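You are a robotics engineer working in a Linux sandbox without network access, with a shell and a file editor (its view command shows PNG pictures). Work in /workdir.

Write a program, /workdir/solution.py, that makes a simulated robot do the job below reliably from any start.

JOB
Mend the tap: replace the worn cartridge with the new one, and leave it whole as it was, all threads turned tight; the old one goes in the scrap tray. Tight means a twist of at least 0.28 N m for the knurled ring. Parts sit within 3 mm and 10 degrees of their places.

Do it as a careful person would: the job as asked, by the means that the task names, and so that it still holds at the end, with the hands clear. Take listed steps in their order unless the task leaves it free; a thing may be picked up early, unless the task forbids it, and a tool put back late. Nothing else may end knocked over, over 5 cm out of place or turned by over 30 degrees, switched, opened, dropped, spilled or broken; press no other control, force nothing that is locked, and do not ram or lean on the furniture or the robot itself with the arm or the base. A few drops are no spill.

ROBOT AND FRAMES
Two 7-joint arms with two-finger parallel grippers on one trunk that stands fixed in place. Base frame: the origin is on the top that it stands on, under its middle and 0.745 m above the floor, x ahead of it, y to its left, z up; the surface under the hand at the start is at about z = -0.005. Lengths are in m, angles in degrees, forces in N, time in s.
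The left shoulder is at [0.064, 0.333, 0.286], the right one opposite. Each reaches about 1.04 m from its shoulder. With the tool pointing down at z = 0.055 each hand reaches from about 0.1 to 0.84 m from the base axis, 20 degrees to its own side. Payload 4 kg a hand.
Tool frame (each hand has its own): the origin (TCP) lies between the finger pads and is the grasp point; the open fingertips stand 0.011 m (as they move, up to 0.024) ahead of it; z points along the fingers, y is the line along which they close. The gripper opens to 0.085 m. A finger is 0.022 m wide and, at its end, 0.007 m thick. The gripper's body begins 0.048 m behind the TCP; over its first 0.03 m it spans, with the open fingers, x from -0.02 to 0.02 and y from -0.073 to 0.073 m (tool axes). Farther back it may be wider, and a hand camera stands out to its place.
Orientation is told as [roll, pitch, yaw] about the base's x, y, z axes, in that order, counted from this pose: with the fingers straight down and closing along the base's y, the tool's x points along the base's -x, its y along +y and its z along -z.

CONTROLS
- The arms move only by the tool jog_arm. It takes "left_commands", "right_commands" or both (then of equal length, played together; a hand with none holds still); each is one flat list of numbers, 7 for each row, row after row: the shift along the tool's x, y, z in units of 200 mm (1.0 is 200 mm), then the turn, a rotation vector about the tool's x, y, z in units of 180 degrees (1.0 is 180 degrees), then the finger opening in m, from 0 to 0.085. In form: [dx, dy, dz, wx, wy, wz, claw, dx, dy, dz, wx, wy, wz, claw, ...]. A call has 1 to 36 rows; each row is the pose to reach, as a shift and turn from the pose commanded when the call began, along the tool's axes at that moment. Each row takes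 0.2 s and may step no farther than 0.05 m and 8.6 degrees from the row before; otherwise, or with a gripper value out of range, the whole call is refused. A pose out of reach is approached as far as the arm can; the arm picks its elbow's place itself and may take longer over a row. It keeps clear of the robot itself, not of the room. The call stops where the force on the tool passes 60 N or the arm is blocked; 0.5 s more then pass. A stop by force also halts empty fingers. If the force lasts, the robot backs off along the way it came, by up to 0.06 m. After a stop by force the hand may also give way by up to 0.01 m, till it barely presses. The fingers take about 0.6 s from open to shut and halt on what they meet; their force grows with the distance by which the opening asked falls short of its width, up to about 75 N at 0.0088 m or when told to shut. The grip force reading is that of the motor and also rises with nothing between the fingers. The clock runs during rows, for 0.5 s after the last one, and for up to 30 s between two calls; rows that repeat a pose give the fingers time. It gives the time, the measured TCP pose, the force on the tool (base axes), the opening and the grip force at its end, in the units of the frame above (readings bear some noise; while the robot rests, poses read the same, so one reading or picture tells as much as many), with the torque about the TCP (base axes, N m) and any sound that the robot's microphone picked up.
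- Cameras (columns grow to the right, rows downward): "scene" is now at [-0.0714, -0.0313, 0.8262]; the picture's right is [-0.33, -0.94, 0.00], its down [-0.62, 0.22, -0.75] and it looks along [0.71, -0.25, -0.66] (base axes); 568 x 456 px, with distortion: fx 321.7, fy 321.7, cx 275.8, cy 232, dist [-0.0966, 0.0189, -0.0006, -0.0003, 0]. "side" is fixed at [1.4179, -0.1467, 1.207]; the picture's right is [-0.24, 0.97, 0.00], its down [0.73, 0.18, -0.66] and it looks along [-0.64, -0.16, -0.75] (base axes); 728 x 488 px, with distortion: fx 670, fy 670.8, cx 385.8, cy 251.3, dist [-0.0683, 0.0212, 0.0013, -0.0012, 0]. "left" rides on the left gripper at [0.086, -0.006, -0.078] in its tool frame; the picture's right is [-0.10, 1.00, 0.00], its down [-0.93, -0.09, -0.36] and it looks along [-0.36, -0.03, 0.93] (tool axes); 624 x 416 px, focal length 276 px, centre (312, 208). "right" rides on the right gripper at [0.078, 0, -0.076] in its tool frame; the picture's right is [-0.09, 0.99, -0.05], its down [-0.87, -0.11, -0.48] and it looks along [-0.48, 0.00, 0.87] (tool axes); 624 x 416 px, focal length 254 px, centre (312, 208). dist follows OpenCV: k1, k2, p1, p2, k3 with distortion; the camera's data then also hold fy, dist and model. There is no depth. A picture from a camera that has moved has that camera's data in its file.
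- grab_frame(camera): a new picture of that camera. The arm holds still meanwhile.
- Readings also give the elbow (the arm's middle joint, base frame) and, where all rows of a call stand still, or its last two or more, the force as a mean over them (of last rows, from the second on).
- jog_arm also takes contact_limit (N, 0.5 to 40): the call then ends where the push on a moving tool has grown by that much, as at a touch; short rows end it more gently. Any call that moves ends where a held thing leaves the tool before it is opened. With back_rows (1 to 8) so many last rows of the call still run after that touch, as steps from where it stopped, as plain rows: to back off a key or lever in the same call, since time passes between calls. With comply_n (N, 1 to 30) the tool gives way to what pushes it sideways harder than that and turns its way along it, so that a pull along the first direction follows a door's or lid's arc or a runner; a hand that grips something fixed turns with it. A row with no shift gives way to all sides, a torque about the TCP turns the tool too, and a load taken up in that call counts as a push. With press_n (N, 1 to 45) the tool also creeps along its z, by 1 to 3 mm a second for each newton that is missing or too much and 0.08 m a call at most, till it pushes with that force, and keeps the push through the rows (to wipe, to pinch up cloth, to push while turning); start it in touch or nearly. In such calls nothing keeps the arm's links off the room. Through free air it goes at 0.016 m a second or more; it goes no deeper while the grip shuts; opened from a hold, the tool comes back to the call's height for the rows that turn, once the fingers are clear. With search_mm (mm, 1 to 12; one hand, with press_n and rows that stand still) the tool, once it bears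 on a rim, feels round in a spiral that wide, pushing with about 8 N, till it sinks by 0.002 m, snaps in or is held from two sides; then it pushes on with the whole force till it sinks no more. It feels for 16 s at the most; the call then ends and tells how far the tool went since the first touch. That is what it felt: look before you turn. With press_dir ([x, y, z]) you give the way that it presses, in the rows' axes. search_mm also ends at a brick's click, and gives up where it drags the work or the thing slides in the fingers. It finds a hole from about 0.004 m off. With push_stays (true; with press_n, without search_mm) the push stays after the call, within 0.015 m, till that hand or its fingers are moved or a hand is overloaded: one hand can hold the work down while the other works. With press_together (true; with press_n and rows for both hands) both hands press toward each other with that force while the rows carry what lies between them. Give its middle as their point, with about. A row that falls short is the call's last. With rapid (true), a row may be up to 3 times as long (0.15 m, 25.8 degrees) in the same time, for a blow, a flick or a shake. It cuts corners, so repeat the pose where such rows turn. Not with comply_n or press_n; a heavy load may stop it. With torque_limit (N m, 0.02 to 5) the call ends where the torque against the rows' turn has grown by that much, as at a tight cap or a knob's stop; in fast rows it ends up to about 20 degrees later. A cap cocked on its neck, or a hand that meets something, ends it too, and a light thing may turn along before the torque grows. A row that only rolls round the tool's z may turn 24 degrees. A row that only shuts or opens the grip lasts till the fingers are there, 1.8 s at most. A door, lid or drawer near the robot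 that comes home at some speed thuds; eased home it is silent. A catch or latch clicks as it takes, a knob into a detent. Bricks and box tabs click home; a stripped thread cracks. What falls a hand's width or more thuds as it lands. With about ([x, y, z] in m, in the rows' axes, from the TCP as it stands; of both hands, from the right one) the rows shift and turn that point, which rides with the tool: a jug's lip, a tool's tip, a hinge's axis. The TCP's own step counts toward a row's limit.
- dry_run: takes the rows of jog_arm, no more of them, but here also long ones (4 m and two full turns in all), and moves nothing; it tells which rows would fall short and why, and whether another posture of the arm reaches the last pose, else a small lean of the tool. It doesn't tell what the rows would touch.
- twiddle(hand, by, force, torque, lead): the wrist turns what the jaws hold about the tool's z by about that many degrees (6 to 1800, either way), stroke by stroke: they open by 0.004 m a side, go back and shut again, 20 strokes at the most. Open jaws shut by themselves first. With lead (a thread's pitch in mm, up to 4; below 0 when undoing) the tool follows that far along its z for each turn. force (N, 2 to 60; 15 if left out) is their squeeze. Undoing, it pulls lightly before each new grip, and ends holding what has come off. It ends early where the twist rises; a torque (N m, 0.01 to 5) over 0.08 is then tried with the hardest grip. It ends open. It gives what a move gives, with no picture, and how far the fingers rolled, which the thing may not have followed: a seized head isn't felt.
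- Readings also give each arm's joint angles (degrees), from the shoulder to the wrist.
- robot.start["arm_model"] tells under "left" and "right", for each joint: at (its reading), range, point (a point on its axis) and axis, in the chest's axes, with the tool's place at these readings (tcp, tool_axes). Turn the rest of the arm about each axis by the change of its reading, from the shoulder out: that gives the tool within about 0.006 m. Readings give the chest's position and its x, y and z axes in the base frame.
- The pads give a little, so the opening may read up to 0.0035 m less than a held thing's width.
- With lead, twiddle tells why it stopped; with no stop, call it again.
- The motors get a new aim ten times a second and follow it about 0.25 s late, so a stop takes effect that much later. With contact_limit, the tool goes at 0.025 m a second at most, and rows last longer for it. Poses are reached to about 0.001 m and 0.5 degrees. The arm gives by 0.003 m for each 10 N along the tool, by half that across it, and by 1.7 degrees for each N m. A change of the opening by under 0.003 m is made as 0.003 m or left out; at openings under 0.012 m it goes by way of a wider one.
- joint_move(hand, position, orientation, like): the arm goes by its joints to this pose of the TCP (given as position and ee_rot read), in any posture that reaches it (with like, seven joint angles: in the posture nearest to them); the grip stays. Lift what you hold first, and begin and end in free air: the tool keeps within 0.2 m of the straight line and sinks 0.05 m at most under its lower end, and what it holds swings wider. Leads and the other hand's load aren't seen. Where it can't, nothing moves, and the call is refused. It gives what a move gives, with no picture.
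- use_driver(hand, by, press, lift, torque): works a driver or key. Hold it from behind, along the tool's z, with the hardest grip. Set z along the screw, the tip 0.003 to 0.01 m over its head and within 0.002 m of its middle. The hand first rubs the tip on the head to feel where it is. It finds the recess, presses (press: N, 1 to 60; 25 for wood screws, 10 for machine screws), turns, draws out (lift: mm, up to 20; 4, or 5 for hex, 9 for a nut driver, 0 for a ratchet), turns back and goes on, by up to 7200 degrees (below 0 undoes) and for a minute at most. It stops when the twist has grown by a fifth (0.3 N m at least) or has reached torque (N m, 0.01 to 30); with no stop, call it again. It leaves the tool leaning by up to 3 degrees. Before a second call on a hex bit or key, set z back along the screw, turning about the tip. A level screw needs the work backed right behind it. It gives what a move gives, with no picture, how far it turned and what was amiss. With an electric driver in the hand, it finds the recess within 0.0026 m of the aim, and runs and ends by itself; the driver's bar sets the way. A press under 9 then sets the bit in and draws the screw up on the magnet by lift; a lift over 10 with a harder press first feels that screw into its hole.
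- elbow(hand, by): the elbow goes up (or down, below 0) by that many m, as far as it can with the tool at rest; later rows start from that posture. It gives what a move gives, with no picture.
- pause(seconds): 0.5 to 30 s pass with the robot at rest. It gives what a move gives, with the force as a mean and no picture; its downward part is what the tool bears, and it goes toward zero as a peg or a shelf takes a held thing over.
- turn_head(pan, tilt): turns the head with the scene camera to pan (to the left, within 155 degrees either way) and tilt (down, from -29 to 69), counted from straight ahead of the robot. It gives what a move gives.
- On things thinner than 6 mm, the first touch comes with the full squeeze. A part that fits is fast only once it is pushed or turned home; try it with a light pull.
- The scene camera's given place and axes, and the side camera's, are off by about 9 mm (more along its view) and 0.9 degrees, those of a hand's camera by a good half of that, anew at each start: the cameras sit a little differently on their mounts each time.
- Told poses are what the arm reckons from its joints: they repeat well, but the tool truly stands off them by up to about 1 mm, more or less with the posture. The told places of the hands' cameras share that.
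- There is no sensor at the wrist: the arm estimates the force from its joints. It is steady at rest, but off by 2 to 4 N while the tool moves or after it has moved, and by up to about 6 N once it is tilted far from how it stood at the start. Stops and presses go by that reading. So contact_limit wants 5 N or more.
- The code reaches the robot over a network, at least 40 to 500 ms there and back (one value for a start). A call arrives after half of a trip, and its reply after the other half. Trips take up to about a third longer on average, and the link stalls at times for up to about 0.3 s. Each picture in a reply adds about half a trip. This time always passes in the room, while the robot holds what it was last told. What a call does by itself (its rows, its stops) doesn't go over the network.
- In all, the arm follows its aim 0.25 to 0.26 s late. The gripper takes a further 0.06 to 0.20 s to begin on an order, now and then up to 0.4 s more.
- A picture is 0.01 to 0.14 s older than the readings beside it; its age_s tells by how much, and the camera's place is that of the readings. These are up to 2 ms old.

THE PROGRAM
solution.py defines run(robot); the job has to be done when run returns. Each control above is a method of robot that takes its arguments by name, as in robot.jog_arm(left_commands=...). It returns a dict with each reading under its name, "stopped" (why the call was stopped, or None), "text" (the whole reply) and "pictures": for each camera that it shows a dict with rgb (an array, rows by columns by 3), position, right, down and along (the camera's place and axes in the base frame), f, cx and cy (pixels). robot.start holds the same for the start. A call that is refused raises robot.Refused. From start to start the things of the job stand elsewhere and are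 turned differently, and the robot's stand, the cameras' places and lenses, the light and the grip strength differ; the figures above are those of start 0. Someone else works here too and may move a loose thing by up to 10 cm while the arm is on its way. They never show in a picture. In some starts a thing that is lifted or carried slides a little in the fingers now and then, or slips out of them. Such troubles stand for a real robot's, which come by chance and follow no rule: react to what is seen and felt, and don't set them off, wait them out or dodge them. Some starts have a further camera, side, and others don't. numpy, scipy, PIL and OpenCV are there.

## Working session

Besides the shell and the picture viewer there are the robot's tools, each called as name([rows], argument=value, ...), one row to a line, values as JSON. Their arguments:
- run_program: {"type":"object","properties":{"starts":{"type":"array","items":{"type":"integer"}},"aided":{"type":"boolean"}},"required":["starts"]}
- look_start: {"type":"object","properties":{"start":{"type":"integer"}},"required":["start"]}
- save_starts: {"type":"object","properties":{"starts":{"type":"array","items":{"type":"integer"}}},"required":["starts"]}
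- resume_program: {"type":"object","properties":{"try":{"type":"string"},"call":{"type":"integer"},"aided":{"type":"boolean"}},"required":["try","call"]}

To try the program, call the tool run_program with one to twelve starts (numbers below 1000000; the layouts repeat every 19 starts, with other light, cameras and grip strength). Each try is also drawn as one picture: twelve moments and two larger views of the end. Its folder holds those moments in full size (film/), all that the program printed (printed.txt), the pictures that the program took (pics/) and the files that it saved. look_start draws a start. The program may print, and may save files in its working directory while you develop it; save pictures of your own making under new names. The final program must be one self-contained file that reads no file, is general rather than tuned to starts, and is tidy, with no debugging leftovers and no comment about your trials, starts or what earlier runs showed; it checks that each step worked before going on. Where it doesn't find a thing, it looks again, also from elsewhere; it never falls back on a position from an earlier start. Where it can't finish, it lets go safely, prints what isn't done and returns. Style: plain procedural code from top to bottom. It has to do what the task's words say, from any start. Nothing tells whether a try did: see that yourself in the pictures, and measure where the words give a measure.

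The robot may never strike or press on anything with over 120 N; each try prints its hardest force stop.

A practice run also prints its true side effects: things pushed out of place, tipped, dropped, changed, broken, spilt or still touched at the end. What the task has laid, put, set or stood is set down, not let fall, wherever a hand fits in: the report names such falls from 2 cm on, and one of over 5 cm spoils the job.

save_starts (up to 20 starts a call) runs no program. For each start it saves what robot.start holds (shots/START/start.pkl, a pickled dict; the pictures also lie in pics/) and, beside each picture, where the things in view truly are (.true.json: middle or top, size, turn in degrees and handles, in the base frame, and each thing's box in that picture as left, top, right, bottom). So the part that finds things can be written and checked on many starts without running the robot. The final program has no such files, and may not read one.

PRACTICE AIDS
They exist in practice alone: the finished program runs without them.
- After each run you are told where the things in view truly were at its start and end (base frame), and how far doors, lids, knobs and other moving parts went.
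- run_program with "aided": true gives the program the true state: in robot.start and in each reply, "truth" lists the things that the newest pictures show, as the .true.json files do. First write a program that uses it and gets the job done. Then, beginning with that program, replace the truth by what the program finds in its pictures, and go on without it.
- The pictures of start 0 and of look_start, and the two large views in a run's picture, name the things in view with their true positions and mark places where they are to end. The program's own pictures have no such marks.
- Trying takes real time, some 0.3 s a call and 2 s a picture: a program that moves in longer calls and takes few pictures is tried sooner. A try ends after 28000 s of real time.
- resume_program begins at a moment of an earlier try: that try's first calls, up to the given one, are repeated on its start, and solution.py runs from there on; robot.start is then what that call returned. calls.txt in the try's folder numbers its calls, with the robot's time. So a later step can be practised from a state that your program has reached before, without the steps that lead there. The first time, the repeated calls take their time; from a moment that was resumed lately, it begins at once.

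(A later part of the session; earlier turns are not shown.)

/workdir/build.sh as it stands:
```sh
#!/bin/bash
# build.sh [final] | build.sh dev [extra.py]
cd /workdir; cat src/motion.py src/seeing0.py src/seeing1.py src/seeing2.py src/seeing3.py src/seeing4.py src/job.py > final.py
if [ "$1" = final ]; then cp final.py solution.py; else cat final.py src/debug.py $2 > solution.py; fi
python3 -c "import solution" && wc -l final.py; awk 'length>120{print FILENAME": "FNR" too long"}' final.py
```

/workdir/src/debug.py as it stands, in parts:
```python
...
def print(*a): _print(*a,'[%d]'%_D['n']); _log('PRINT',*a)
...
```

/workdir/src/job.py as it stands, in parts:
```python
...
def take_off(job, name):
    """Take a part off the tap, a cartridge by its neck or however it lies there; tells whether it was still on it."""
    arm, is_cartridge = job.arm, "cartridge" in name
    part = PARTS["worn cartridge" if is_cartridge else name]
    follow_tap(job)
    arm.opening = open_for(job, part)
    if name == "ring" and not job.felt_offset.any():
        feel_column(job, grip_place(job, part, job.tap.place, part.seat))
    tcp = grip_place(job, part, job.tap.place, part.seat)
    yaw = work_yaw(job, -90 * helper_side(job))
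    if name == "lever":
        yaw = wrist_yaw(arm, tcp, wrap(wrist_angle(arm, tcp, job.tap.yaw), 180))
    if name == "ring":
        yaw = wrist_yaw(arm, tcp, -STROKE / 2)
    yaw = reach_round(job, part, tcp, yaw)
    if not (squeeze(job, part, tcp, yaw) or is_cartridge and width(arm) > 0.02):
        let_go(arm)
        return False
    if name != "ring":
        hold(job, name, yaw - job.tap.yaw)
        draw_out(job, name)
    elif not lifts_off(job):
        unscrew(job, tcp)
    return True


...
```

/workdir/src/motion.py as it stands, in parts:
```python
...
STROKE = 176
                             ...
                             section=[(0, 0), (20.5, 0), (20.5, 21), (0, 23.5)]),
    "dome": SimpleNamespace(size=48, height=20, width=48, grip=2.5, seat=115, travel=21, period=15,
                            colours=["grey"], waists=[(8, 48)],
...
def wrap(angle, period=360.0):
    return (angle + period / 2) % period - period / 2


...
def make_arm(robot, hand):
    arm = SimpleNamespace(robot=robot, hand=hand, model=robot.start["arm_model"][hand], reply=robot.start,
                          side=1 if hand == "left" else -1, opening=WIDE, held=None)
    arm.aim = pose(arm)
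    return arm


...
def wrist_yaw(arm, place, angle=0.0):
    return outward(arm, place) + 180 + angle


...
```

```bash
cd /workdir && cat > dy.py <<'P'
import sys,re,glob
for d in sys.argv[1:]:
    prev=None; out=[]; first=None; tapyaw=[]
    for l in open(d+'/log.txt'):
        m=re.search(r'track_slab.*yaw=np.float64\(([-0-9.]+)',l)
        if m: tapyaw.append(float(m.group(1)))
        m=re.search(r'chro:([-0-9,]+)/(-?\d+)/',l)
        if m:
            y=int(m.group(2))
            if y!=prev: out.append('%s:%d'%(l.split()[0],y))
            prev=y
    g=[re.search(r'\] \[\S+ \S+ (\S+)\].* w (\S+)',l).groups() for l in open(d+'/log.txt') if 'grip<squeeze<take_off' in l]
    print(d,'tap',[round(t,1) for t in tapyaw[:1]+tapyaw[-1:]],'grip',g[1:2],' '.join(out))
P
python3 dy.py runs/042_start155 runs/041_start136 runs/047_start*
```

```text
runs/042_start155 tap [-49.0, -49.0] grip [('50.0', '48.0')] 1:41 130:143 429:142 432:168
runs/041_start136 tap [-48.9, -48.8] grip [('49.8', '48.0')] 1:41 66:137 325:163
runs/047_start170 tap [58.3, 62.4] grip [('-50.9', '46.4')] 1:148 135:13 136:-1 137:-2 406:130 407:152 410:153 450:152
runs/047_start181 tap [-19.8, -19.9] grip [('73.4', '46.7')] 1:70 67:71 70:179 408:86 410:71 421:72
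runs/047_start182 tap [-43.9, -44.3] grip [('45.6', '49.6')] 1:46 130:117 131:118 505:76 507:45 508:46 510:45 511:46 512:45
runs/047_start183 tap [4.2, 4.3] grip [('-85.7', '49.3')] 1:94 122:-35 123:-50 440:80 441:109 443:94 451:95 452:94 455:93
runs/047_start184 tap [-33.1, -33.4] grip [('56.8', '44.3')] 1:57 134:147 135:146 139:147 255:146 425:71 427:56
runs/047_start185 tap [-20.2, -20.2] grip [('72.2', '45.1')] 1:70 66:-176 463:100 465:70
runs/047_start186 tap [-27.0, -27.2] grip [('63.0', '44.9')] 1:63 127:-166 128:-159 452:93 454:63
runs/047_start187 tap [26.7, 26.8] grip [('-63.0', '49.1')] 1:117 97:-12 98:-33 99:-34 347:-33 353:86 355:117
runs/047_start188 tap [-21.7, -21.8] grip [('71.1', '47.6')] 1:68 73:69 95:-177 425:69
runs/047_start189 tap [58.3, 58.6] grip [('-50.8', '46.4')] 1:148 139:20 140:-2 564:127 565:149
runs/047_start190 tap [-43.4, -43.6] grip [('46.7', '47.9')] 1:46 70:148 480:76 482:46 497:47 501:46 536:47 537:46
runs/047_start191 tap [-45.7, -46.1] grip [('134.1', '8.8')] 1:44 183:152 481:59 483:44 485:43 488:44
```

```bash
cd /workdir && ./build.sh dev && cmp final.py old/solution_046.py && echo same
```

```text
1943 final.py
same
```

run_program(starts=[174,193], aided=true)

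```text
start 174: the program ran to its end; ended at 1085 s after 595 calls; force stops 0; side effects: none; picture: runs/049_start174/film.png
truly, at the start (base frame, m): new cartridge middle [0.658, -0.179, 0.038], turned 135.0 degrees; chrome dome middle [0.405, -0.3, 0.125], turned 41.0 degrees; tap lever middle [0.425, -0.324, 0.151], turned 41.0 degrees; scrap tray top [0.556, -0.153, 0.007], turned 35.0 degrees; tap leaflet middle [0.303, -0.08, 0.128], turned 34.0 degrees; mixer tap middle [0.427, -0.326, 0.059], turned 41.0 degrees; tap repair board middle [0.415, -0.35, 0.0], turned 37.0 degrees
truly, at the end (base frame, m): new cartridge middle [0.406, -0.303, 0.115], turned 41.0 degrees; chrome dome middle [0.406, -0.302, 0.125], turned -134.0 degrees; tap lever middle [0.426, -0.325, 0.151], turned 41.0 degrees; worn cartridge middle [0.558, -0.152, 0.042], turned -168.0 degrees; scrap tray top [0.557, -0.154, 0.007], turned 35.0 degrees; mixer tap middle [0.428, -0.327, 0.059], turned 41.0 degrees; tap repair board middle [0.417, -0.351, 0.0], turned 37.0 degrees; tap leaflet middle [0.303, -0.08, 0.128], turned 34.0 degrees; scrap tray middle [0.557, -0.154, 0.014], turned 35.0 degrees
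Trying to put the dome on: the dome slipped. [402]
Trying to put the lever on: the lever slipped. [508]
The tap is mended, and the worn cartridge is in the tray. [595]

start 193: the program ran to its end; ended at 766 s after 457 calls; force stops 0; side effects: none; picture: runs/049_start193/film.png
truly, at the start (base frame, m): new cartridge middle [0.658, -0.179, 0.038], turned 135.0 degrees; chrome dome middle [0.405, -0.3, 0.125], turned 41.0 degrees; tap lever middle [0.425, -0.324, 0.151], turned 41.0 degrees; scrap tray top [0.556, -0.153, 0.007], turned 35.0 degrees; tap leaflet middle [0.303, -0.08, 0.128], turned 34.0 degrees; mixer tap middle [0.427, -0.326, 0.059], turned 41.0 degrees; tap repair board middle [0.415, -0.35, 0.0], turned 37.0 degrees; scrap tray middle [0.556, -0.153, 0.014], turned 35.0 degrees
truly, at the end (base frame, m): new cartridge middle [0.407, -0.302, 0.115], turned 40.0 degrees; chrome dome middle [0.406, -0.301, 0.125], turned 40.0 degrees; tap lever middle [0.426, -0.325, 0.151], turned 40.0 degrees; worn cartridge middle [0.556, -0.152, 0.042], turned -169.0 degrees; scrap tray top [0.557, -0.154, 0.007], turned 35.0 degrees; mixer tap middle [0.428, -0.327, 0.059], turned 40.0 degrees; tap repair board middle [0.417, -0.351, 0.0], turned 37.0 degrees; tap leaflet middle [0.303, -0.08, 0.128], turned 34.0 degrees; scrap tray middle [0.557, -0.154, 0.014], turned 35.0 degrees
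The tap is mended, and the worn cartridge is in the tray. [457]
```

```bash
cd /workdir && cp old/solution_046.py solution.py && python3 dy.py runs/049_start174 runs/049_start193 && cat runs/048_start193/printed.txt && awk '/STAGE put the dome on/,/STAGE put the lever on/' runs/049_start193/log.txt | grep -v "raise_elbow" | sed -E 's/ T \[[^]]*\]//; s/\|q[^|]*\|.*(chro:[^ ]*).*/\1/' | cut -c1-170 | head -40
```

```text
runs/049_start174 tap [-49.0, -49.1] grip [('49.9', '47.9')] 1:41 104:137 401:-119 446:176 472:-154 474:-124 475:-134
runs/049_start193 tap [-49.0, -50.2] grip [('49.6', '48.1')] 1:41 98:137 394:138 397:56 399:41 400:40
Trying to take the lever off: the lever slipped.
The tap is mended, and the worn cartridge is in the tray.
## STAGE put the dome on 378 
379 move<rise<fetch t 653.2 [406.3 -301.0 229.0] [0.0 0.1 130.2] F [0.3 1.8 0.6] w 28.1   chro:363,-524,13/137/0
380 move<travel<look_down_on t 655.8 [276.8 -529.3 232.8] [-5.3 -3.0 -172.1] F [2.1 3.0 2.2] w 85.1   chro:363,-524,13/137/0
381 pic right look<look_down_on<locate
## find_lever (array([ 0.3753, -0.5184]), np.float64(31.429098244015663), np.float64(0.019938531700871155))
## find_round ('dome', (array([ 0.3638, -0.5232]), np.float64(0.7041303923850996)))
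## spot ('dome', namespace(place=array([ 0.3638, -0.5232]), yaw=0))
## grip_yaws ('dome', [np.float64(121.83313390027013), np.float64(211.83313390027013)])
382 move<travel<hover t 659.2 [364.1 -523.3 228.0] [0.0 0.1 121.9] F [0.1 0.1 2.0] w 85.1   chro:363,-524,13/137/0
383 move<come_over<fetch t 661.4 [364.1 -523.2 58.7] [0.0 0.0 121.9] F [-0.5 1.9 1.3] w 78.5   chro:363,-524,13/137/0
384 pic right look<still_there<fetch
## still_there ('dome', np.True_)
385 grip<fetch<put_on t 662.5 [364.0 -523.1 58.4] [0.0 0.1 121.9] F [-0.6 1.9 1.3] w 60.5   chro:363,-524,13/137/0
386 slide<creep<touch_down t 665.7 [364.5 -523.5 27.3] [0.0 0.1 121.9] F [0.1 1.3 0.5] w 60.5   chro:363,-524,13/137/0
387 move<move_exactly<squeeze t 667.1 [364.4 -523.4 27.3] [0.0 0.1 121.9] F [0.1 1.4 0.4] w 60.5   chro:363,-524,13/137/0
388 move<move_exactly<squeeze t 668.5 [363.6 -523.0 27.3] [0.0 0.1 121.9] F [0.1 1.5 0.0] w 60.5   chro:363,-524,13/137/0
389 grip<squeeze<fetch t 670.1 [363.6 -522.9 27.4] [0.0 0.1 121.9] F [0.1 1.6 0.2] w 48.1   chro:364,-524,13/137/0
390 grip<fetch<put_on t 671.3 [363.6 -522.9 27.3] [0.0 0.1 121.9] F [0.1 1.6 -0.1] w 60.8   chro:364,-524,13/137/0
391 move<move_exactly<squeeze t 675.1 [363.9 -522.8 27.3] [0.0 0.4 -148.3] F [1.0 0.9 0.4] w 60.8   chro:364,-524,13/137/0
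392 move<move_exactly<squeeze t 676.5 [364.0 -522.7 27.3] [-0.1 -0.3 -148.3] F [1.0 2.2 0.6] w 60.8   chro:364,-524,13/137/0
393 move<move_exactly<squeeze t 677.9 [363.4 -523.6 27.0] [-0.1 -0.3 -148.3] F [1.5 1.6 0.6] w 60.8   chro:364,-524,13/137/0
394 grip<squeeze<fetch t 679.5 [363.7 -523.7 27.2] [0.0 -0.2 -148.1] F [1.0 1.6 0.3] w 48.1   chro:364,-524,14/138/0
395 slide<fetch<put_on t 680.9 [363.3 -523.4 47.0] [0.1 -0.2 -148.2] F [1.1 1.4 -1.2] w 48.1   chro:363,-524,33/138/0
396 move<rise<travel t 683.5 [363.1 -523.3 228.2] [0.0 -0.2 -148.1] F [1.4 1.5 -0.6] w 48.1   chro:363,-524,214/138/0
397 move<travel<hover t 686.4 [404.2 -300.3 228.3] [-0.3 0.0 130.1] F [-0.6 2.0 -1.4] w 48.1   chro:404,-300,214/56/1
398 pic right look<follow_tap<put_on
## track_slab namespace(place=array([ 0.4051, -0.3007]), yaw=np.float64(-50.18534440714805), floor=np.float64(0.00312367239670535), scale=np.float64(0.9698696396854546))
399 move<fit_on<put_on t 687.7 [404.4 -300.2 227.9] [-0.3 0.0 115.2] F [0.8 0.3 -0.5] w 48.1   chro:404,-300,214/41/1
400 move<move_exactly<fit_on t 689.7 [404.4 -301.1 163.8] [-0.1 -0.1 114.8] F [0.5 2.8 1.4] w 48.1   chro:404,-301,150/40/0
401 move<move_exactly<fit_on t 691.1 [405.7 -300.3 163.8] [-0.1 -0.1 114.8] F [-0.2 1.2 1.0] w 48.1   chro:406,-300,150/40/0
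402 slide<creep<touch_down t 694.3 [405.9 -300.3 139.7] [0.0 -0.1 114.8] F [1.5 2.2 1.1] w 48.1 stopped in row 13 (right hand): the force on the tool change  chro:406,-30
403 slide<creep<touch_down t 695.1 [406.1 -300.4 139.5] [-0.1 0.0 114.8] F [-0.2 2.0 8.4] w 48.1   chro:406,-301,126/40/0
## has_entered (np.float64(0.8), True)
404 slide<press<fit_on t 696.7 [405.9 -300.8 138.4] [0.2 0.0 114.8] F [-4.4 1.3 25.1] w 48.1  {'heard': 'snap'} chro:406,-301,125/40/0
405 slide<press<fit_on t 698.1 [405.9 -300.8 138.3] [0.1 0.1 114.8] F [-8.5 0.4 41.8] w 48.1   chro:406,-301,125/40/0
## has_entered (np.float64(-0.4), True)
406 slide<ease<put_on t 699.5 [406.0 -300.8 138.3] [0.1 0.0 114.8] F [0.9 1.8 2.7] w 48.1   chro:406,-301,125/40/0
407 grip<let_go<put_on t 700.6 [405.9 -300.8 138.3] [0.1 0.0 114.8] F [1.2 1.7 0.0] w 62.8   chro:406,-301,125/40/0
408 slide<let_go<put_on t 701.8 [405.9 -300.1 178.0] [-0.1 0.2 114.8] F [1.4 1.3 -0.5] w 62.8   chro:406,-301,125/40/0
409 move<rise<travel t 703.0 [406.1 -300.3 227.8] [-0.1 0.2 114.8] F [0.0 1.4 -1.5] w 62.8   chro:406,-301,125/40/0
```

```bash
cd /workdir && cat > dw.py <<'P'
import sys,re,glob,numpy as np
res={'chro':[], 'knur':[]}
for f in glob.glob('runs/04*/log.txt'):
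    scale=None; stage=''
    for l in open(f):
        m=re.search(r'track_slab.*scale=np.float64\(([-0-9.]+)',l)
        if m: scale=float(m.group(1))
        if 'STAGE' in l: stage=l
        if 'grip<squeeze<' in l and scale:
            key='chro' if 'dome' in stage else 'knur' if 'ring' in stage else None
            if not key: continue
            m=re.search(key+r':([-0-9,]+)/(-?\d+)/(\d+)',l)
            g=re.search(r'\] \[\S+ \S+ (\S+)\] F.* w (\S+)',l)
            if m and g and int(m.group(3))<3 and float(g.group(2))>30:
                res[key].append(((float(g.group(1))-int(m.group(2)))%90,float(g.group(2))/scale))
for k,v in res.items():
    v=np.array(v); print(k,len(v))
    b=np.round(v[:,0]/5).astype(int)%18
    for i in range(18):
        if (b==i).any(): print('  %3d n=%3d w=%.2f sd %.2f'%(i*5,(b==i).sum(),np.median(v[b==i,1]),v[b==i,1].std()))
P
python3 dw.py; grep -n "period" src/*.py | grep -v "^src/motion"
```

```text
chro 200
    0 n= 58 w=48.01 sd 0.91
    5 n= 11 w=48.58 sd 0.15
   10 n=  6 w=49.43 sd 0.08
   15 n=  8 w=49.57 sd 0.17
   30 n= 12 w=48.09 sd 0.16
   35 n= 12 w=48.91 sd 0.20
   40 n=  8 w=49.57 sd 0.16
   45 n= 12 w=49.78 sd 0.15
   50 n= 12 w=49.38 sd 0.22
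   55 n=  5 w=48.95 sd 0.15
   60 n= 20 w=48.01 sd 0.14
   65 n=  3 w=40.60 sd 0.55
   70 n= 11 w=49.37 sd 0.11
   75 n= 16 w=49.80 sd 0.20
   80 n=  3 w=49.24 sd 3.85
   85 n=  3 w=48.88 sd 0.27
knur 314
    0 n= 16 w=40.47 sd 0.11
    5 n=  7 w=40.84 sd 0.26
   10 n= 23 w=41.35 sd 0.15
   15 n= 32 w=41.61 sd 0.12
   20 n= 22 w=41.43 sd 0.16
   25 n=  3 w=40.96 sd 0.26
   30 n= 33 w=40.30 sd 0.16
   35 n= 17 w=40.93 sd 0.23
   40 n= 22 w=41.35 sd 0.24
   45 n= 15 w=41.55 sd 0.12
   50 n=  7 w=41.52 sd 0.09
   55 n= 31 w=40.85 sd 0.17
   60 n=  7 w=40.57 sd 0.08
   65 n= 11 w=41.05 sd 0.25
   70 n= 22 w=41.41 sd 0.15
   75 n=  8 w=41.47 sd 0.10
   80 n=  9 w=41.59 sd 0.08
   85 n= 29 w=41.09 sd 0.31
src/job.py:277:    for offset in np.arange(0, 360, part.period):
src/job.py:826:        if part.period >= 90:
```

```bash
cd /workdir && grep -n "^def wrap" -A4 src/motion.py && python3 - <<'P'
import re,pickle,glob
p='src/motion.py'; s=open(p).read()
a='seat=115, travel=21, period=15,'; assert s.count(a)==1
open(p,'w').write(s.replace(a,'seat=115, travel=21, period=30,'))
p='src/job.py'; s=open(p).read()
a='''    if name == "ring":
        yaw = wrist_yaw(arm, tcp, -STROKE / 2)
    yaw = reach_round'''
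assert s.count(a)==1
open(p,'w').write(s.replace(a,'''    if name == "dome":      # by two of its flats, so that it can't turn in the fingers
        yaw += wrap(job.tap.yaw - yaw, part.period)
'''+a))
st=pickle.load(open(sorted(glob.glob('shots/*/start.pkl'))[0],'rb'))
print(str(st['arm_model']['left'])[-700:])
P
./build.sh final && diff solution.py old/solution_046.py
```

```text
78:def wrap(angle, period=360.0):
79-    return (angle + period / 2) % period - period / 2
80-
81-
82-def at(xy, z):
0.36, 131.53], 'range': [[-175.0, 175.0], [-126.0, 126.0], [-175.0, 175.0], [2.0, 145.0], [-175.0, 175.0], [-117.0, 117.0], [-175.0, 175.0]], 'point': [[0.06, 0.33, -0.1283], [0.0644, 0.3331, 0.0], [0.1278, 0.2549, 0.1849], [0.1813, 0.1686, 0.3692], [0.3064, 0.0181, 0.4413], [0.3721, -0.0563, 0.4781], [0.3719, -0.0564, 0.3107]], 'axis': [[0.0, 0.0, -1.0], [0.8152, 0.5792, 0.0], [0.2766, -0.3893, 0.8786], [0.7279, 0.6817, 0.0729], [0.6221, -0.7014, 0.3479], [0.7482, 0.6634, -0.0003], [-0.0003, -0.0001, -1.0]], 'slides': [False, False, False, False, False, False, False], 'tcp': [0.3719, -0.0565, 0.1686], 'tool_axes': [[-1.0, -0.0006, 0.0003], [-0.0006, 1.0, -0.0001], [-0.0003, -0.0001, -1.0]]}
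1945 final.py
49c49
<     "dome": SimpleNamespace(size=48, height=20, width=48, grip=2.5, seat=115, travel=21, period=30,
---
>     "dome": SimpleNamespace(size=48, height=20, width=48, grip=2.5, seat=115, travel=21, period=15,
1704,1705d1703
<     if name == "dome":      # by two of its flats, so that it can't turn in the fingers
<         yaw += wrap(job.tap.yaw - yaw, part.period)
```

run_program(starts=[204,205,206,207,208,209,210,211,212,213,214,215])

```text
start 204: the program ran to its end; ended at 115 s after 69 calls; force stops 0; side effects: none; picture: runs/050_start204/film.png
truly, at the start (base frame, m): new cartridge middle [0.609, 0.098, 0.035], turned 101.0 degrees; chrome dome middle [0.496, -0.105, 0.118], turned 70.0 degrees; tap lever middle [0.524, -0.116, 0.143], turned 70.0 degrees; scrap tray top [0.506, 0.114, 0.006], turned -41.0 degrees; scrap tray middle [0.506, 0.114, 0.012], turned -41.0 degrees; tap leaflet middle [0.224, -0.014, 0.129], turned 74.0 degrees; mixer tap middle [0.527, -0.117, 0.055], turned 70.0 degrees; tap repair board middle [0.53, -0.143, -0.001], turned 77.0 degrees
truly, at the end (base frame, m): new cartridge middle [0.609, 0.098, 0.035], turned 101.0 degrees; chrome dome middle [0.496, -0.105, 0.118], turned 70.0 degrees; tap lever middle [0.524, -0.116, 0.143], turned 70.0 degrees; scrap tray top [0.506, 0.114, 0.006], turned -41.0 degrees
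Trying to measure the tap: the tap is not to be found.
Trying to measure the tap: the tap is not to be found.
Trying to measure the tap: the tap is not to be found.
Trying to measure the tap: the tap is not to be found.
Trying to measure the tap: the tap is not to be found.
Trying to measure the tap: the tap is not to be found.
Not done: measure the tap; take the lever off; take the dome off; unscrew the ring; put the worn cartridge in the tray; put the new cartridge in; screw the ring tight; put the dome on; put the lever on; check the whole tap.

start 205: the program ran to its end; ended at 841 s after 514 calls; force stops 0; side effects: none; picture: runs/050_start205/film.png
truly, at the start (base frame, m): new cartridge middle [0.676, -0.037, 0.038], turned -154.0 degrees; chrome dome middle [0.457, -0.248, 0.122], turned 63.0 degrees; tap lever middle [0.484, -0.261, 0.147], turned 63.0 degrees; scrap tray top [0.583, -0.004, 0.009], turned 168.0 degrees; tap leaflet middle [0.286, 0.033, 0.124], turned 51.0 degrees; mixer tap middle [0.486, -0.263, 0.058], turned 63.0 degrees; tap repair board middle [0.492, -0.255, 0.001], turned 51.0 degrees; scrap tray middle [0.583, -0.004, 0.015], turned 168.0 degrees
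truly, at the end (base frame, m): new cartridge middle [0.461, -0.25, 0.112], turned 62.0 degrees; chrome dome middle [0.46, -0.249, 0.122], turned 63.0 degrees; tap lever middle [0.487, -0.263, 0.147], turned 63.0 degrees; worn cartridge middle [0.584, -0.004, 0.042], turned -147.0 degrees; scrap tray top [0.584, -0.005, 0.009], turned 168.0 degrees; mixer tap middle [0.489, -0.264, 0.058], turned 63.0 degrees; tap repair board middle [0.494, -0.257, 0.001], turned 51.0 degrees; tap leaflet middle [0.286, 0.033, 0.124], turned 51.0 degrees; scrap tray middle [0.584, -0.005, 0.015], turned 168.0 degrees
The tap is mended, and the worn cartridge is in the tray.

start 206: the program ran to its end; ended at 756 s after 463 calls; force stops 0; side effects: none; picture: runs/050_start206/film.png
truly, at the start (base frame, m): new cartridge middle [0.343, 0.23, 0.038], turned 81.0 degrees; chrome dome middle [0.437, 0.253, 0.129], turned 117.0 degrees; tap lever middle [0.466, 0.268, 0.157], turned 117.0 degrees; scrap tray top [0.336, 0.45, 0.005], turned 19.0 degrees; tap leaflet middle [0.212, 0.058, 0.131], turned 115.0 degrees; scrap tray middle [0.336, 0.45, 0.012], turned 19.0 degrees; mixer tap middle [0.469, 0.269, 0.06], turned 117.0 degrees; tap repair board middle [0.477, 0.255, -0.002], turned 126.0 degrees
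truly, at the end (base frame, m): new cartridge middle [0.439, 0.254, 0.119], turned 117.0 degrees; chrome dome middle [0.438, 0.254, 0.129], turned 117.0 degrees; tap lever middle [0.467, 0.268, 0.157], turned 117.0 degrees; worn cartridge middle [0.337, 0.449, 0.042], turned 21.0 degrees; scrap tray top [0.336, 0.45, 0.005], turned 19.0 degrees; mixer tap middle [0.47, 0.27, 0.06], turned 117.0 degrees; tap repair board middle [0.478, 0.256, -0.002], turned 126.0 degrees; scrap tray middle [0.336, 0.45, 0.012], turned 19.0 degrees; tap leaflet middle [0.212, 0.058, 0.131], turned 115.0 degrees
The tap is mended, and the worn cartridge is in the tray.

start 207: the program ran to its end; ended at 886 s after 524 calls; force stops 0; side effects: none; picture: runs/050_start207/film.png
truly, at the start (base frame, m): new cartridge middle [0.706, 0.061, 0.038], turned -125.0 degrees; chrome dome middle [0.55, -0.093, 0.126], turned 68.0 degrees; tap lever middle [0.579, -0.104, 0.153], turned 68.0 degrees; scrap tray top [0.614, 0.124, 0.007], turned 87.0 degrees; tap leaflet middle [0.255, -0.064, 0.124], turned 67.0 degrees; mixer tap middle [0.581, -0.105, 0.059], turned 68.0 degrees; tap repair board middle [0.581, -0.129, 0.0], turned 78.0 degrees
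truly, at the end (base frame, m): new cartridge middle [0.554, -0.094, 0.116], turned 65.0 degrees; chrome dome middle [0.553, -0.093, 0.126], turned 65.0 degrees; tap lever middle [0.582, -0.107, 0.153], turned 64.0 degrees; worn cartridge middle [0.616, 0.126, 0.042], turned -141.0 degrees; scrap tray top [0.615, 0.123, 0.007], turned 87.0 degrees; mixer tap middle [0.584, -0.108, 0.059], turned 65.0 degrees; tap repair board middle [0.583, -0.129, 0.0], turned 78.0 degrees; tap leaflet middle [0.255, -0.064, 0.124], turned 67.0 degrees; scrap tray middle [0.615, 0.123, 0.014], turned 87.0 degrees
The tap is mended, and the worn cartridge is in the tray.

start 208: the program ran to its end; ended at 777 s after 440 calls; force stops 0; side effects: none; picture: runs/050_start208/film.png
truly, at the start (base frame, m): new cartridge middle [0.375, 0.466, 0.038], turned -108.0 degrees; chrome dome middle [0.412, 0.294, 0.121], turned 148.0 degrees; tap lever middle [0.428, 0.319, 0.147], turned 148.0 degrees; scrap tray top [0.246, 0.51, 0.008], turned 30.0 degrees; tap leaflet middle [0.312, 0.065, 0.139], turned 139.0 degrees; mixer tap middle [0.429, 0.321, 0.058], turned 148.0 degrees; scrap tray middle [0.246, 0.51, 0.016], turned 30.0 degrees; tap repair board middle [0.454, 0.332, 0.001], turned 137.0 degrees
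truly, at the end (base frame, m): new cartridge middle [0.414, 0.296, 0.112], turned 148.0 degrees; chrome dome middle [0.413, 0.295, 0.121], turned 148.0 degrees; tap lever middle [0.43, 0.32, 0.147], turned 146.0 degrees; worn cartridge middle [0.244, 0.507, 0.042], turned 65.0 degrees; scrap tray top [0.247, 0.511, 0.008], turned 30.0 degrees; mixer tap middle [0.43, 0.322, 0.058], turned 148.0 degrees; tap repair board middle [0.455, 0.333, 0.001], turned 137.0 degrees; scrap tray middle [0.247, 0.511, 0.016], turned 30.0 degrees; tap leaflet middle [0.312, 0.065, 0.139], turned 139.0 degrees
The tap is mended, and the worn cartridge is in the tray.

start 209: the program ran to its end; ended at 1193 s after 602 calls; force stops 0; side effects: none; picture: runs/050_start209/film.png
truly, at the start (base frame, m): new cartridge middle [0.829, -0.392, 0.038], turned -100.0 degrees; chrome dome middle [0.607, -0.399, 0.127], turned 46.0 degrees; tap lever middle [0.63, -0.421, 0.154], turned 46.0 degrees; scrap tray top [0.767, -0.267, 0.006], turned 38.0 degrees; tap leaflet middle [0.436, -0.155, 0.131], turned 56.0 degrees
truly, at the end (base frame, m): new cartridge middle [0.609, -0.401, 0.117], turned 47.0 degrees; chrome dome middle [0.608, -0.4, 0.127], turned -71.0 degrees; tap lever middle [0.631, -0.422, 0.154], turned 47.0 degrees; worn cartridge middle [0.769, -0.267, 0.042], turned -176.0 degrees; scrap tray top [0.768, -0.268, 0.006], turned 38.0 degrees; mixer tap middle [0.633, -0.424, 0.06], turned 46.0 degrees; tap repair board middle [0.635, -0.44, -0.001], turned 51.0 degrees; scrap tray middle [0.768, -0.268, 0.013], turned 38.0 degrees; tap leaflet middle [0.435, -0.152, 0.131], turned 57.0 degrees
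Trying to take the dome off: the dome slipped.
Trying to put the lever on: the lever slipped.
The tap is mended, and the worn cartridge is in the tray.

start 210: the program ran to its end; ended at 931 s after 485 calls; force stops 0; side effects: none; picture: runs/050_start210/film.png
truly, at the start (base frame, m): new cartridge middle [0.773, -0.265, 0.033], turned -171.0 degrees; chrome dome middle [0.601, -0.33, 0.12], turned 44.0 degrees; tap lever middle [0.623, -0.353, 0.146], turned 44.0 degrees; scrap tray top [0.715, -0.166, 0.002], turned -43.0 degrees; tap leaflet middle [0.366, -0.099, 0.13], turned 39.0 degrees; mixer tap middle [0.625, -0.354, 0.054], turned 44.0 degrees; tap repair board middle [0.619, -0.368, -0.005], turned 56.0 degrees
truly, at the end (base frame, m): new cartridge middle [0.605, -0.332, 0.11], turned 44.0 degrees; chrome dome middle [0.604, -0.331, 0.12], turned 45.0 degrees; tap lever middle [0.626, -0.354, 0.146], turned 44.0 degrees; worn cartridge middle [0.716, -0.165, 0.037], turned -166.0 degrees; scrap tray top [0.716, -0.167, 0.002], turned -43.0 degrees; mixer tap middle [0.627, -0.356, 0.054], turned 44.0 degrees; tap repair board middle [0.621, -0.369, -0.005], turned 56.0 degrees; scrap tray middle [0.716, -0.167, 0.009], turned -43.0 degrees; tap leaflet middle [0.366, -0.099, 0.13], turned 39.0 degrees
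The tap is mended, and the worn cartridge is in the tray.

start 211: the program ran to its end; ended at 847 s after 442 calls; force stops 0; side effects: none; picture: runs/050_start211/film.png
truly, at the start (base frame, m): new cartridge middle [0.576, 0.22, 0.039], turned 103.0 degrees; chrome dome middle [0.423, -0.022, 0.123], turned 100.0 degrees; tap lever middle [0.453, -0.017, 0.148], turned 100.0 degrees; scrap tray top [0.356, 0.231, 0.009], turned 79.0 degrees; scrap tray middle [0.356, 0.231, 0.016], turned 79.0 degrees; mixer tap middle [0.456, -0.016, 0.059], turned 100.0 degrees; tap leaflet middle [0.154, 0.057, 0.121], turned 91.0 degrees; tap repair board middle [0.455, -0.016, 0.002], turned 90.0 degrees
truly, at the end (base frame, m): new cartridge middle [0.426, -0.022, 0.113], turned 100.0 degrees; chrome dome middle [0.424, -0.023, 0.123], turned 100.0 degrees; tap lever middle [0.454, -0.017, 0.148], turned 101.0 degrees; worn cartridge middle [0.356, 0.23, 0.043], turned -8.0 degrees; scrap tray top [0.357, 0.231, 0.009], turned 79.0 degrees; mixer tap middle [0.457, -0.017, 0.059], turned 100.0 degrees; tap repair board middle [0.456, -0.017, 0.002], turned 90.0 degrees; tap leaflet middle [0.154, 0.057, 0.121], turned 91.0 degrees; scrap tray middle [0.357, 0.231, 0.016], turned 79.0 degrees
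The tap is mended, and the worn cartridge is in the tray.

start 212: the program ran to its end; ended at 896 s after 476 calls; force stops 0; side effects: none; picture: runs/050_start212/film.png
truly, at the start (base frame, m): new cartridge middle [0.658, -0.179, 0.038], turned 135.0 degrees; chrome dome middle [0.405, -0.3, 0.125], turned 41.0 degrees; tap lever middle [0.425, -0.324, 0.151], turned 41.0 degrees; scrap tray top [0.556, -0.153, 0.007], turned 35.0 degrees; tap leaflet middle [0.303, -0.08, 0.128], turned 34.0 degrees; scrap tray middle [0.556, -0.153, 0.014], turned 35.0 degrees; mixer tap middle [0.427, -0.326, 0.059], turned 41.0 degrees; tap repair board middle [0.415, -0.35, 0.0], turned 37.0 degrees
truly, at the end (base frame, m): new cartridge middle [0.407, -0.303, 0.115], turned 41.0 degrees; chrome dome middle [0.406, -0.302, 0.125], turned 41.0 degrees; tap lever middle [0.426, -0.325, 0.151], turned 40.0 degrees; worn cartridge middle [0.558, -0.151, 0.042], turned -169.0 degrees; scrap tray top [0.556, -0.153, 0.007], turned 35.0 degrees; mixer tap middle [0.428, -0.327, 0.059], turned 41.0 degrees; tap repair board middle [0.416, -0.35, 0.0], turned 37.0 degrees; tap leaflet middle [0.303, -0.08, 0.128], turned 34.0 degrees; scrap tray middle [0.556, -0.153, 0.014], turned 35.0 degrees
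The tap is mended, and the worn cartridge is in the tray.

start 213: the program ran to its end; ended at 1015 s after 483 calls; force stops 0; side effects: none; picture: runs/050_start213/film.png
truly, at the start (base frame, m): new cartridge middle [0.748, -0.273, 0.037], turned 46.0 degrees; chrome dome middle [0.561, -0.305, 0.122], turned 45.0 degrees; tap lever middle [0.583, -0.327, 0.148], turned 45.0 degrees; scrap tray top [0.748, -0.139, 0.007], turned 62.0 degrees; tap leaflet middle [0.348, -0.044, 0.138], turned 61.0 degrees; mixer tap middle [0.584, -0.329, 0.057], turned 45.0 degrees
truly, at the end (base frame, m): new cartridge middle [0.564, -0.307, 0.112], turned 45.0 degrees; chrome dome middle [0.563, -0.307, 0.122], turned 44.0 degrees; tap lever middle [0.584, -0.329, 0.148], turned 44.0 degrees; worn cartridge middle [0.749, -0.137, 0.041], turned -164.0 degrees; scrap tray top [0.749, -0.14, 0.007], turned 62.0 degrees; mixer tap middle [0.586, -0.33, 0.057], turned 44.0 degrees; tap repair board middle [0.566, -0.348, -0.001], turned 48.0 degrees; tap leaflet middle [0.348, -0.044, 0.138], turned 61.0 degrees; scrap tray middle [0.749, -0.14, 0.014], turned 62.0 degrees
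The tap is mended, and the worn cartridge is in the tray.

start 214: the program ran to its end; ended at 811 s after 483 calls; force stops 0; side effects: none; picture: runs/050_start214/film.png
truly, at the start (base frame, m): new cartridge middle [0.603, 0.009, 0.032], turned 114.0 degrees; chrome dome middle [0.506, -0.113, 0.121], turned 78.0 degrees; tap lever middle [0.537, -0.12, 0.147], turned 78.0 degrees; scrap tray top [0.515, 0.108, 0.0], turned -75.0 degrees; tap leaflet middle [0.232, 0.046, 0.127], turned 68.0 degrees; scrap tray middle [0.515, 0.108, 0.007], turned -75.0 degrees; mixer tap middle [0.54, -0.121, 0.054], turned 78.0 degrees
truly, at the end (base frame, m): new cartridge middle [0.509, -0.114, 0.11], turned 78.0 degrees; chrome dome middle [0.508, -0.114, 0.121], turned 78.0 degrees; tap lever middle [0.539, -0.121, 0.147], turned 77.0 degrees; worn cartridge middle [0.515, 0.109, 0.036], turned -139.0 degrees; scrap tray top [0.515, 0.107, 0.0], turned -75.0 degrees; mixer tap middle [0.542, -0.121, 0.054], turned 77.0 degrees; tap repair board middle [0.548, -0.139, -0.007], turned 76.0 degrees; scrap tray middle [0.515, 0.107, 0.007], turned -75.0 degrees; tap leaflet middle [0.232, 0.046, 0.127], turned 68.0 degrees
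The tap is mended, and the worn cartridge is in the tray.

start 215: the program ran to its end; ended at 1088 s after 553 calls; force stops 0; side effects: none; picture: runs/050_start215/film.png
truly, at the start (base frame, m): new cartridge middle [0.664, -0.264, 0.041], turned 91.0 degrees; chrome dome middle [0.414, -0.356, 0.132], turned 45.0 degrees; tap lever middle [0.438, -0.379, 0.16], turned 45.0 degrees; scrap tray top [0.589, -0.134, 0.008], turned 139.0 degrees; mixer tap middle [0.439, -0.381, 0.063], turned 45.0 degrees; tap leaflet middle [0.258, -0.067, 0.125], turned 62.0 degrees; tap repair board middle [0.453, -0.366, 0.0], turned 44.0 degrees
truly, at the end (base frame, m): new cartridge middle [0.416, -0.359, 0.122], turned 45.0 degrees; chrome dome middle [0.415, -0.358, 0.132], turned 45.0 degrees; tap lever middle [0.438, -0.381, 0.16], turned 45.0 degrees; worn cartridge middle [0.59, -0.134, 0.045], turned -158.0 degrees; scrap tray top [0.59, -0.136, 0.008], turned 139.0 degrees; mixer tap middle [0.44, -0.384, 0.063], turned 45.0 degrees; tap repair board middle [0.454, -0.368, 0.0], turned 44.0 degrees; tap leaflet middle [0.258, -0.067, 0.125], turned 62.0 degrees; scrap tray middle [0.59, -0.136, 0.015], turned 139.0 degrees
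Trying to put the worn cartridge in the tray: the worn cartridge slipped.
The tap is mended, and the worn cartridge is in the tray.
```

```bash
cd /workdir && cp solution.py old/solution_050.py && ls runs/050_start204/pics | head -20 && cat src/seeing1.py src/seeing2.py
```

```text
000_left.json
000_left.png
000_right.json
000_right.png
000_scene.json
000_scene.png
000_side.json
000_side.png
014_scene.json
014_scene.png
023_left.json
023_left.png
026_left.json
026_left.png
028_left.json
028_left.png
031_left.json
031_left.png
034_left.json
034_left.png


def tints(rgb):
    """Brightness, redness and blueness on a log scale, so that shade and a colour cast only shift them."""
    r, g, b = np.moveaxis(np.log(rgb + 8), -1, 0)
    return np.stack([g, r - (g + b) / 2, b - g], -1)


def blur(image, sigma):
    return cv2.GaussianBlur(image, (0, 0), sigma)


def clear_of(view, hulls, margin):
    """Which pixels are still clear once these convex groups of points, and a margin round them, are hidden."""
    clear = view.clear.copy()
    for points in hulls:
        outline = cv2.convexHull(np.int32(project(view, points).round()))
        cv2.fillConvexPoly(clear, outline, 0)
        cv2.polylines(clear, [outline], True, 0, 2 * margin + 1)
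    return clear


# ---------------------------------------------------------------- finding the tap

def search_slab(view, middle, half, floor, yaws):
    """The best place for a pale slab on an even, cooler ground: its score, the column's place and the spout's way."""
    cell, best = 0.005, (-np.inf, None, None)
    image = np.dstack([tints(blur(view.rgb, 0.8)), view.clear])
    square = grid([0, 0], half + 0.12, cell, 0) * 1000
    long, wide = round((SLAB_FRONT - SLAB_BACK) / 2000 / cell), round(SLAB_SIDE / 1000 / cell)
    probes = [(np.array([a * long, b * wide * 0.6]), np.array([a, 0])) for a in (-1, 1) for b in (-1, 1)]
    probes += [(np.array([a * long * 0.55, b * wide]), np.array([0, b])) for a in (-1, 0, 1) for b in (-1, 1)]
    for yaw in yaws:
        points = placed(square, middle, floor + SLAB_TOP / 1000, yaw, 1.0)
        top = sample(image, project(view, points))
        strips = [cv2.blur(top, (2, 8)), cv2.blur(top, (8, 2))]
        steps, around = [], []
        for point, normal in probes:
            inner, outer, beyond = (np.roll(strips[abs(normal[1])], -np.int32(point + k * normal), (1, 0))
                                    for k in (-1.5, 2, 6))
            seen = (inner[..., 3] > 0.99) & (beyond[..., 3] > 0.99)
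            paler, warmer = inner[..., :2].sum(-1) - outer[..., :2].sum(-1), inner[..., 1] - beyond[..., 1]
            steps.append(seen * np.clip(np.minimum(paler / 0.3, np.minimum(warmer, 0.65 - warmer) / 0.15), -1, 1)
                         + 0.1 * seen * np.clip(paler, -1, 1))
            around.append(beyond[..., 1:3])
        uneven = np.abs(around - np.median(around, 0)).sum(-1)
        score = np.mean(steps, 0) - 3 * np.minimum(uneven, 0.15).mean(0)
        spot = np.unravel_index(score.argmax(), score.shape)
        if score[spot] > best[0]:
            best = score[spot], points[spot][:2] - (SLAB_FRONT + SLAB_BACK) / 2000 * heading(yaw), yaw
    return best


def slab_outline():
    """Points along the slab's upper edges, each with its outward normal, in mm."""
    along, across = np.linspace(SLAB_BACK + 7, SLAB_FRONT - 7, 30), np.linspace(7 - SLAB_SIDE, SLAB_SIDE - 7, 34)
    rows = [(u, side * SLAB_SIDE, SLAB_TOP, 0, side, 0) for side in (-1, 1) for u in along]
    rows += [(u, v, SLAB_TOP, side, 0, 0) for side, u in ((-1, SLAB_BACK), (1, SLAB_FRONT)) for v in across]
    return np.array(rows)[:, :3], np.array(rows)[:, 3:]


def tap_hulls(tap):
    """The column, the spout and the lever's handle."""
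    column = np.vstack([circle(30, SLAB_TOP), circle(25, 165)])
    return [on_tap(tap, hull) for hull in (column, box((0, 140), (-14, 14), (70, 110)),
                                           box((0, 88), (-10, 10), (150, 165)))]


def slab_lines(tap):
    """The ends of the slab's twelve edges."""
    ends = box((SLAB_BACK, SLAB_FRONT), (-SLAB_SIDE, SLAB_SIDE), (0, SLAB_TOP))
    return [on_tap(tap, [a, b]) for a, b in combinations(ends, 2) if (a != b).sum() == 1]


def slab_edges(view, tap, reach):
    """Where the slab's outline shows against the mat, within reach (mm) of where it is thought to be."""
    points, normals = slab_outline()
    offsets = np.arange(-reach - 4, reach + 4.01, 0.25)
    lines = on_tap(tap, points[:, None] + normals[:, None] * offsets[:, None])
    pixels = project(view, lines)
    usable = sample(clear_of(view, tap_hulls(tap), 2), pixels).min(1) > 0.99
    usable &= ((view.place - on_tap(tap, points)) * (lines[:, -1] - lines[:, 0])).sum(1) < 0
    colours = sample(blur(view.rgb, 0.8), pixels)
    fall = -ndimage.gaussian_filter1d(colours[..., 0], 2, order=1)
    peak = fall[:, 16:-16].argmax(1) + 16
    rows = np.arange(len(points))
    step = tints(colours[rows, peak - 15]) - tints(colours[rows, peak + 15])
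    usable &= (step[:, 0] + step[:, 1] > 0.12) & (step[:, 1] > 0.06)
    before, middle, after = (fall[rows, peak + k] for k in (-1, 0, 1))
    share = np.clip((after - before) / np.maximum(4 * middle - 2 * before - 2 * after, 1e-6), -1, 1)
    found = pixels[rows, peak] + (pixels[rows, peak + 1] - pixels[rows, peak]) * share[:, None]
    tangent = project(view, on_tap(tap, points + np.cross(normals, [0, 0, 1]))) - project(view, on_tap(tap, points))
    across = tangent[:, ::-1] * [1, -1] / np.linalg.norm(tangent, axis=1, keepdims=True)
    return points[usable], found[usable], across[usable]


def find_dots(view, near, z, scale, reach):
    """The pixels of the lever's red and blue dot, if they lie within reach of a place at height z."""
    points = grid(near, reach + 0.012, 0.0005, z)
    top = sample(view.rgb * view.clear[..., None], project(view, points))
    spots = []
    for tint in (top[..., 0] - np.maximum(top[..., 1], top[..., 2]), top[..., 2] - top[..., 0]):
        peaks = blur(tint, 2.5) - blur(tint, 8)
        rows, columns = np.nonzero((peaks == ndimage.maximum_filter(peaks, 9)) & (peaks > 6))
        spots.append([(peaks[r, c], r, c, peaks) for r, c in zip(rows, columns)
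                      if min(r, c) > 6 and max(r, c) < len(top) - 7])
    gap = np.linalg.norm(DOTS[0] - DOTS[1]) * scale / 0.5
    pairs = [(a, b) for a in spots[0] for b in spots[1] if abs(np.hypot(a[1] - b[1], a[2] - b[2]) / gap - 1) < 0.3]
    if not pairs:
        return None
    middles = []
    for height, r, c, peaks in max(pairs, key=lambda pair: pair[0][0] * pair[1][0]):
        weights = np.maximum(peaks[r - 6:r + 7, c - 6:c + 7] - height / 2, 0)[..., None]
        middles.append((points[r - 6:r + 7, c - 6:c + 7] * weights).sum((0, 1)) / weights.sum())
    return project(view, middles)


def changed(tap, change):
    """The tap moved by so many mm in x and y, degrees, mm in z and percent of its size."""
    return SimpleNamespace(place=tap.place + change[:2] / 1000, yaw=tap.yaw + change[2],
                           floor=tap.floor + change[3] / 1000, scale=tap.scale + change[4] / 100)


def edge_errors(view, tap, edges):
    points, pixels, across = edges
    return ((project(view, on_tap(tap, points)) - pixels) * across).sum(1)


def calibrate(views, tap, fix, touches=()):
    """Fit the tap and the camera's fix to pictures of the whole tap and to touches (height in the model, z)."""
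    dots = [find_dots(view, tap.place, level(tap, DOTS[0, 2]), tap.scale, 0.035) for view in views]

    def errors(x):
        guess, parts = changed(tap, x[:5]), [x[5:] / [4, 4, 6, 0.4, 0.4, 0.4]]
        for view, edges, pixels in zip(views, outlines, dots):
            refit(view, x[5:])
            parts.append(edge_errors(view, guess, edges))
            if pixels is not None:
                parts += [(project(view, on_tap(guess, DOTS)) - pixels).ravel()] * 6
        parts += [[(level(guess, height) - z) * 1000] * 12 for height, z in touches]
        return np.concatenate(parts + parts[:1] * 3)

    for reach in (22, 10, 4):
        outlines = [slab_edges(refit(view, fix), tap, reach) for view in views]
        found = least_squares(errors, np.r_[np.zeros(5), fix], loss="soft_l1" if reach > 4 else "cauchy")
        tap, fix = changed(tap, found.x[:5]), found.x[5:]
    agree = sum((abs(edge_errors(refit(view, fix), tap, edges)) < 1.2).sum() for view, edges in zip(views, outlines))
    return tap, fix, agree / len(views)


def track_slab(view, tap, reaches=(9, 3)):
    """The tap as one picture shows it, or None if its slab is not near there."""
    for reach in reaches:
        edges = slab_edges(view, tap, reach)
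        if len(edges[0]) < 25:
            return None
        found = least_squares(lambda x: np.r_[edge_errors(view, changed(tap, np.r_[x, 0, 0]), edges), x / 30],
                              np.zeros(3), loss="soft_l1", f_scale=0.5)
        tap = changed(tap, np.r_[found.x, 0, 0])
    agree, sides = abs(found.fun[:-3]) < 1.5, abs(edges[0][:, 1]) == SLAB_SIDE
    return tap if min((agree & sides).sum(), (agree & ~sides).sum()) >= 8 and agree.mean() > 0.6 else None
```

View /workdir/runs/050_start204/film.png

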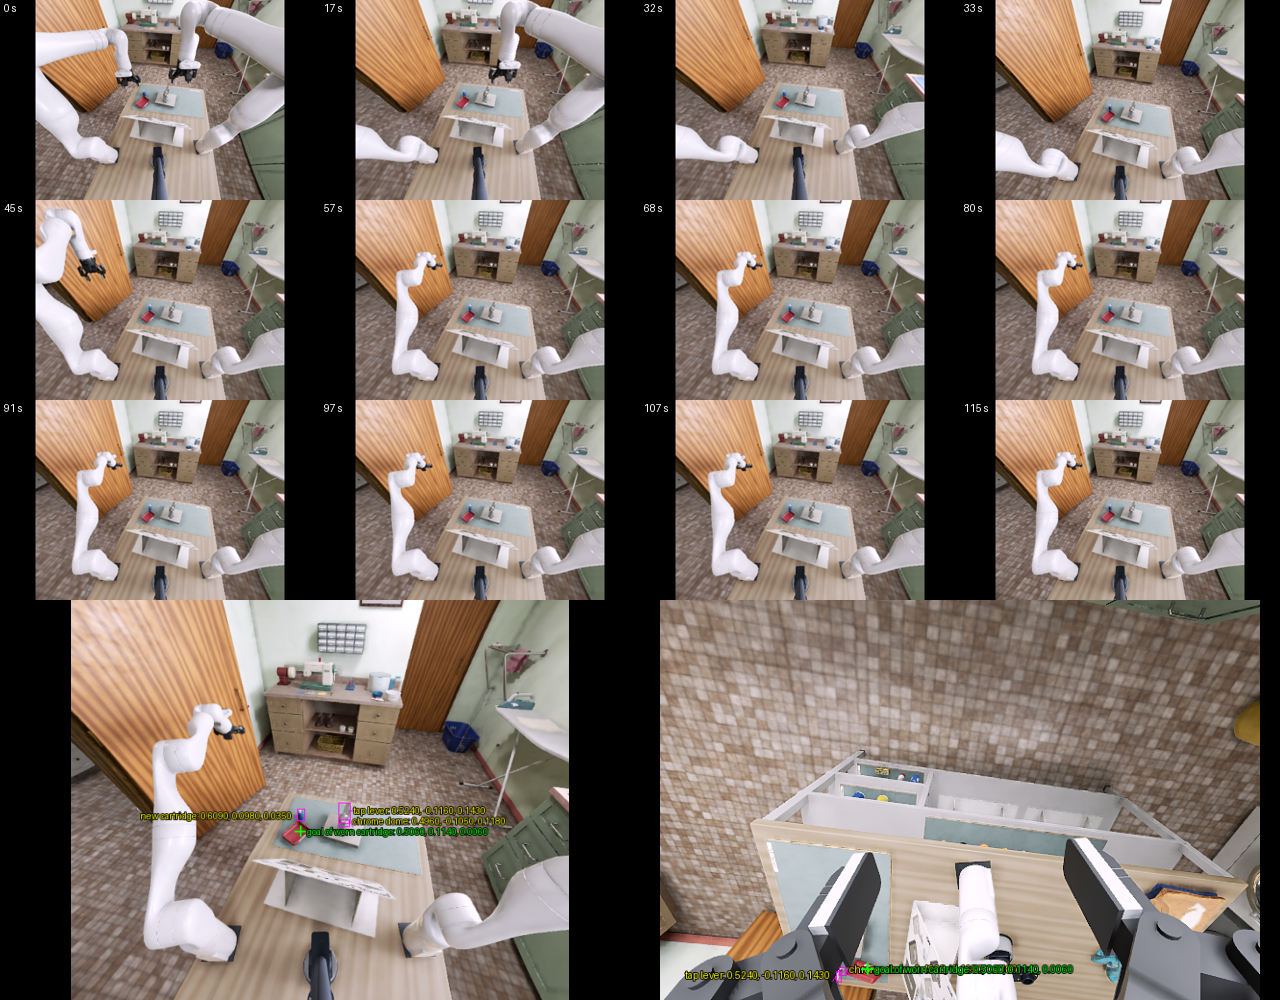

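save_starts(starts=[204])

```text
shots/204: start.pkl, pics/000_scene.true.json, pics/000_right.true.json, pics/000_left.true.json, pics/000_side.true.json
```

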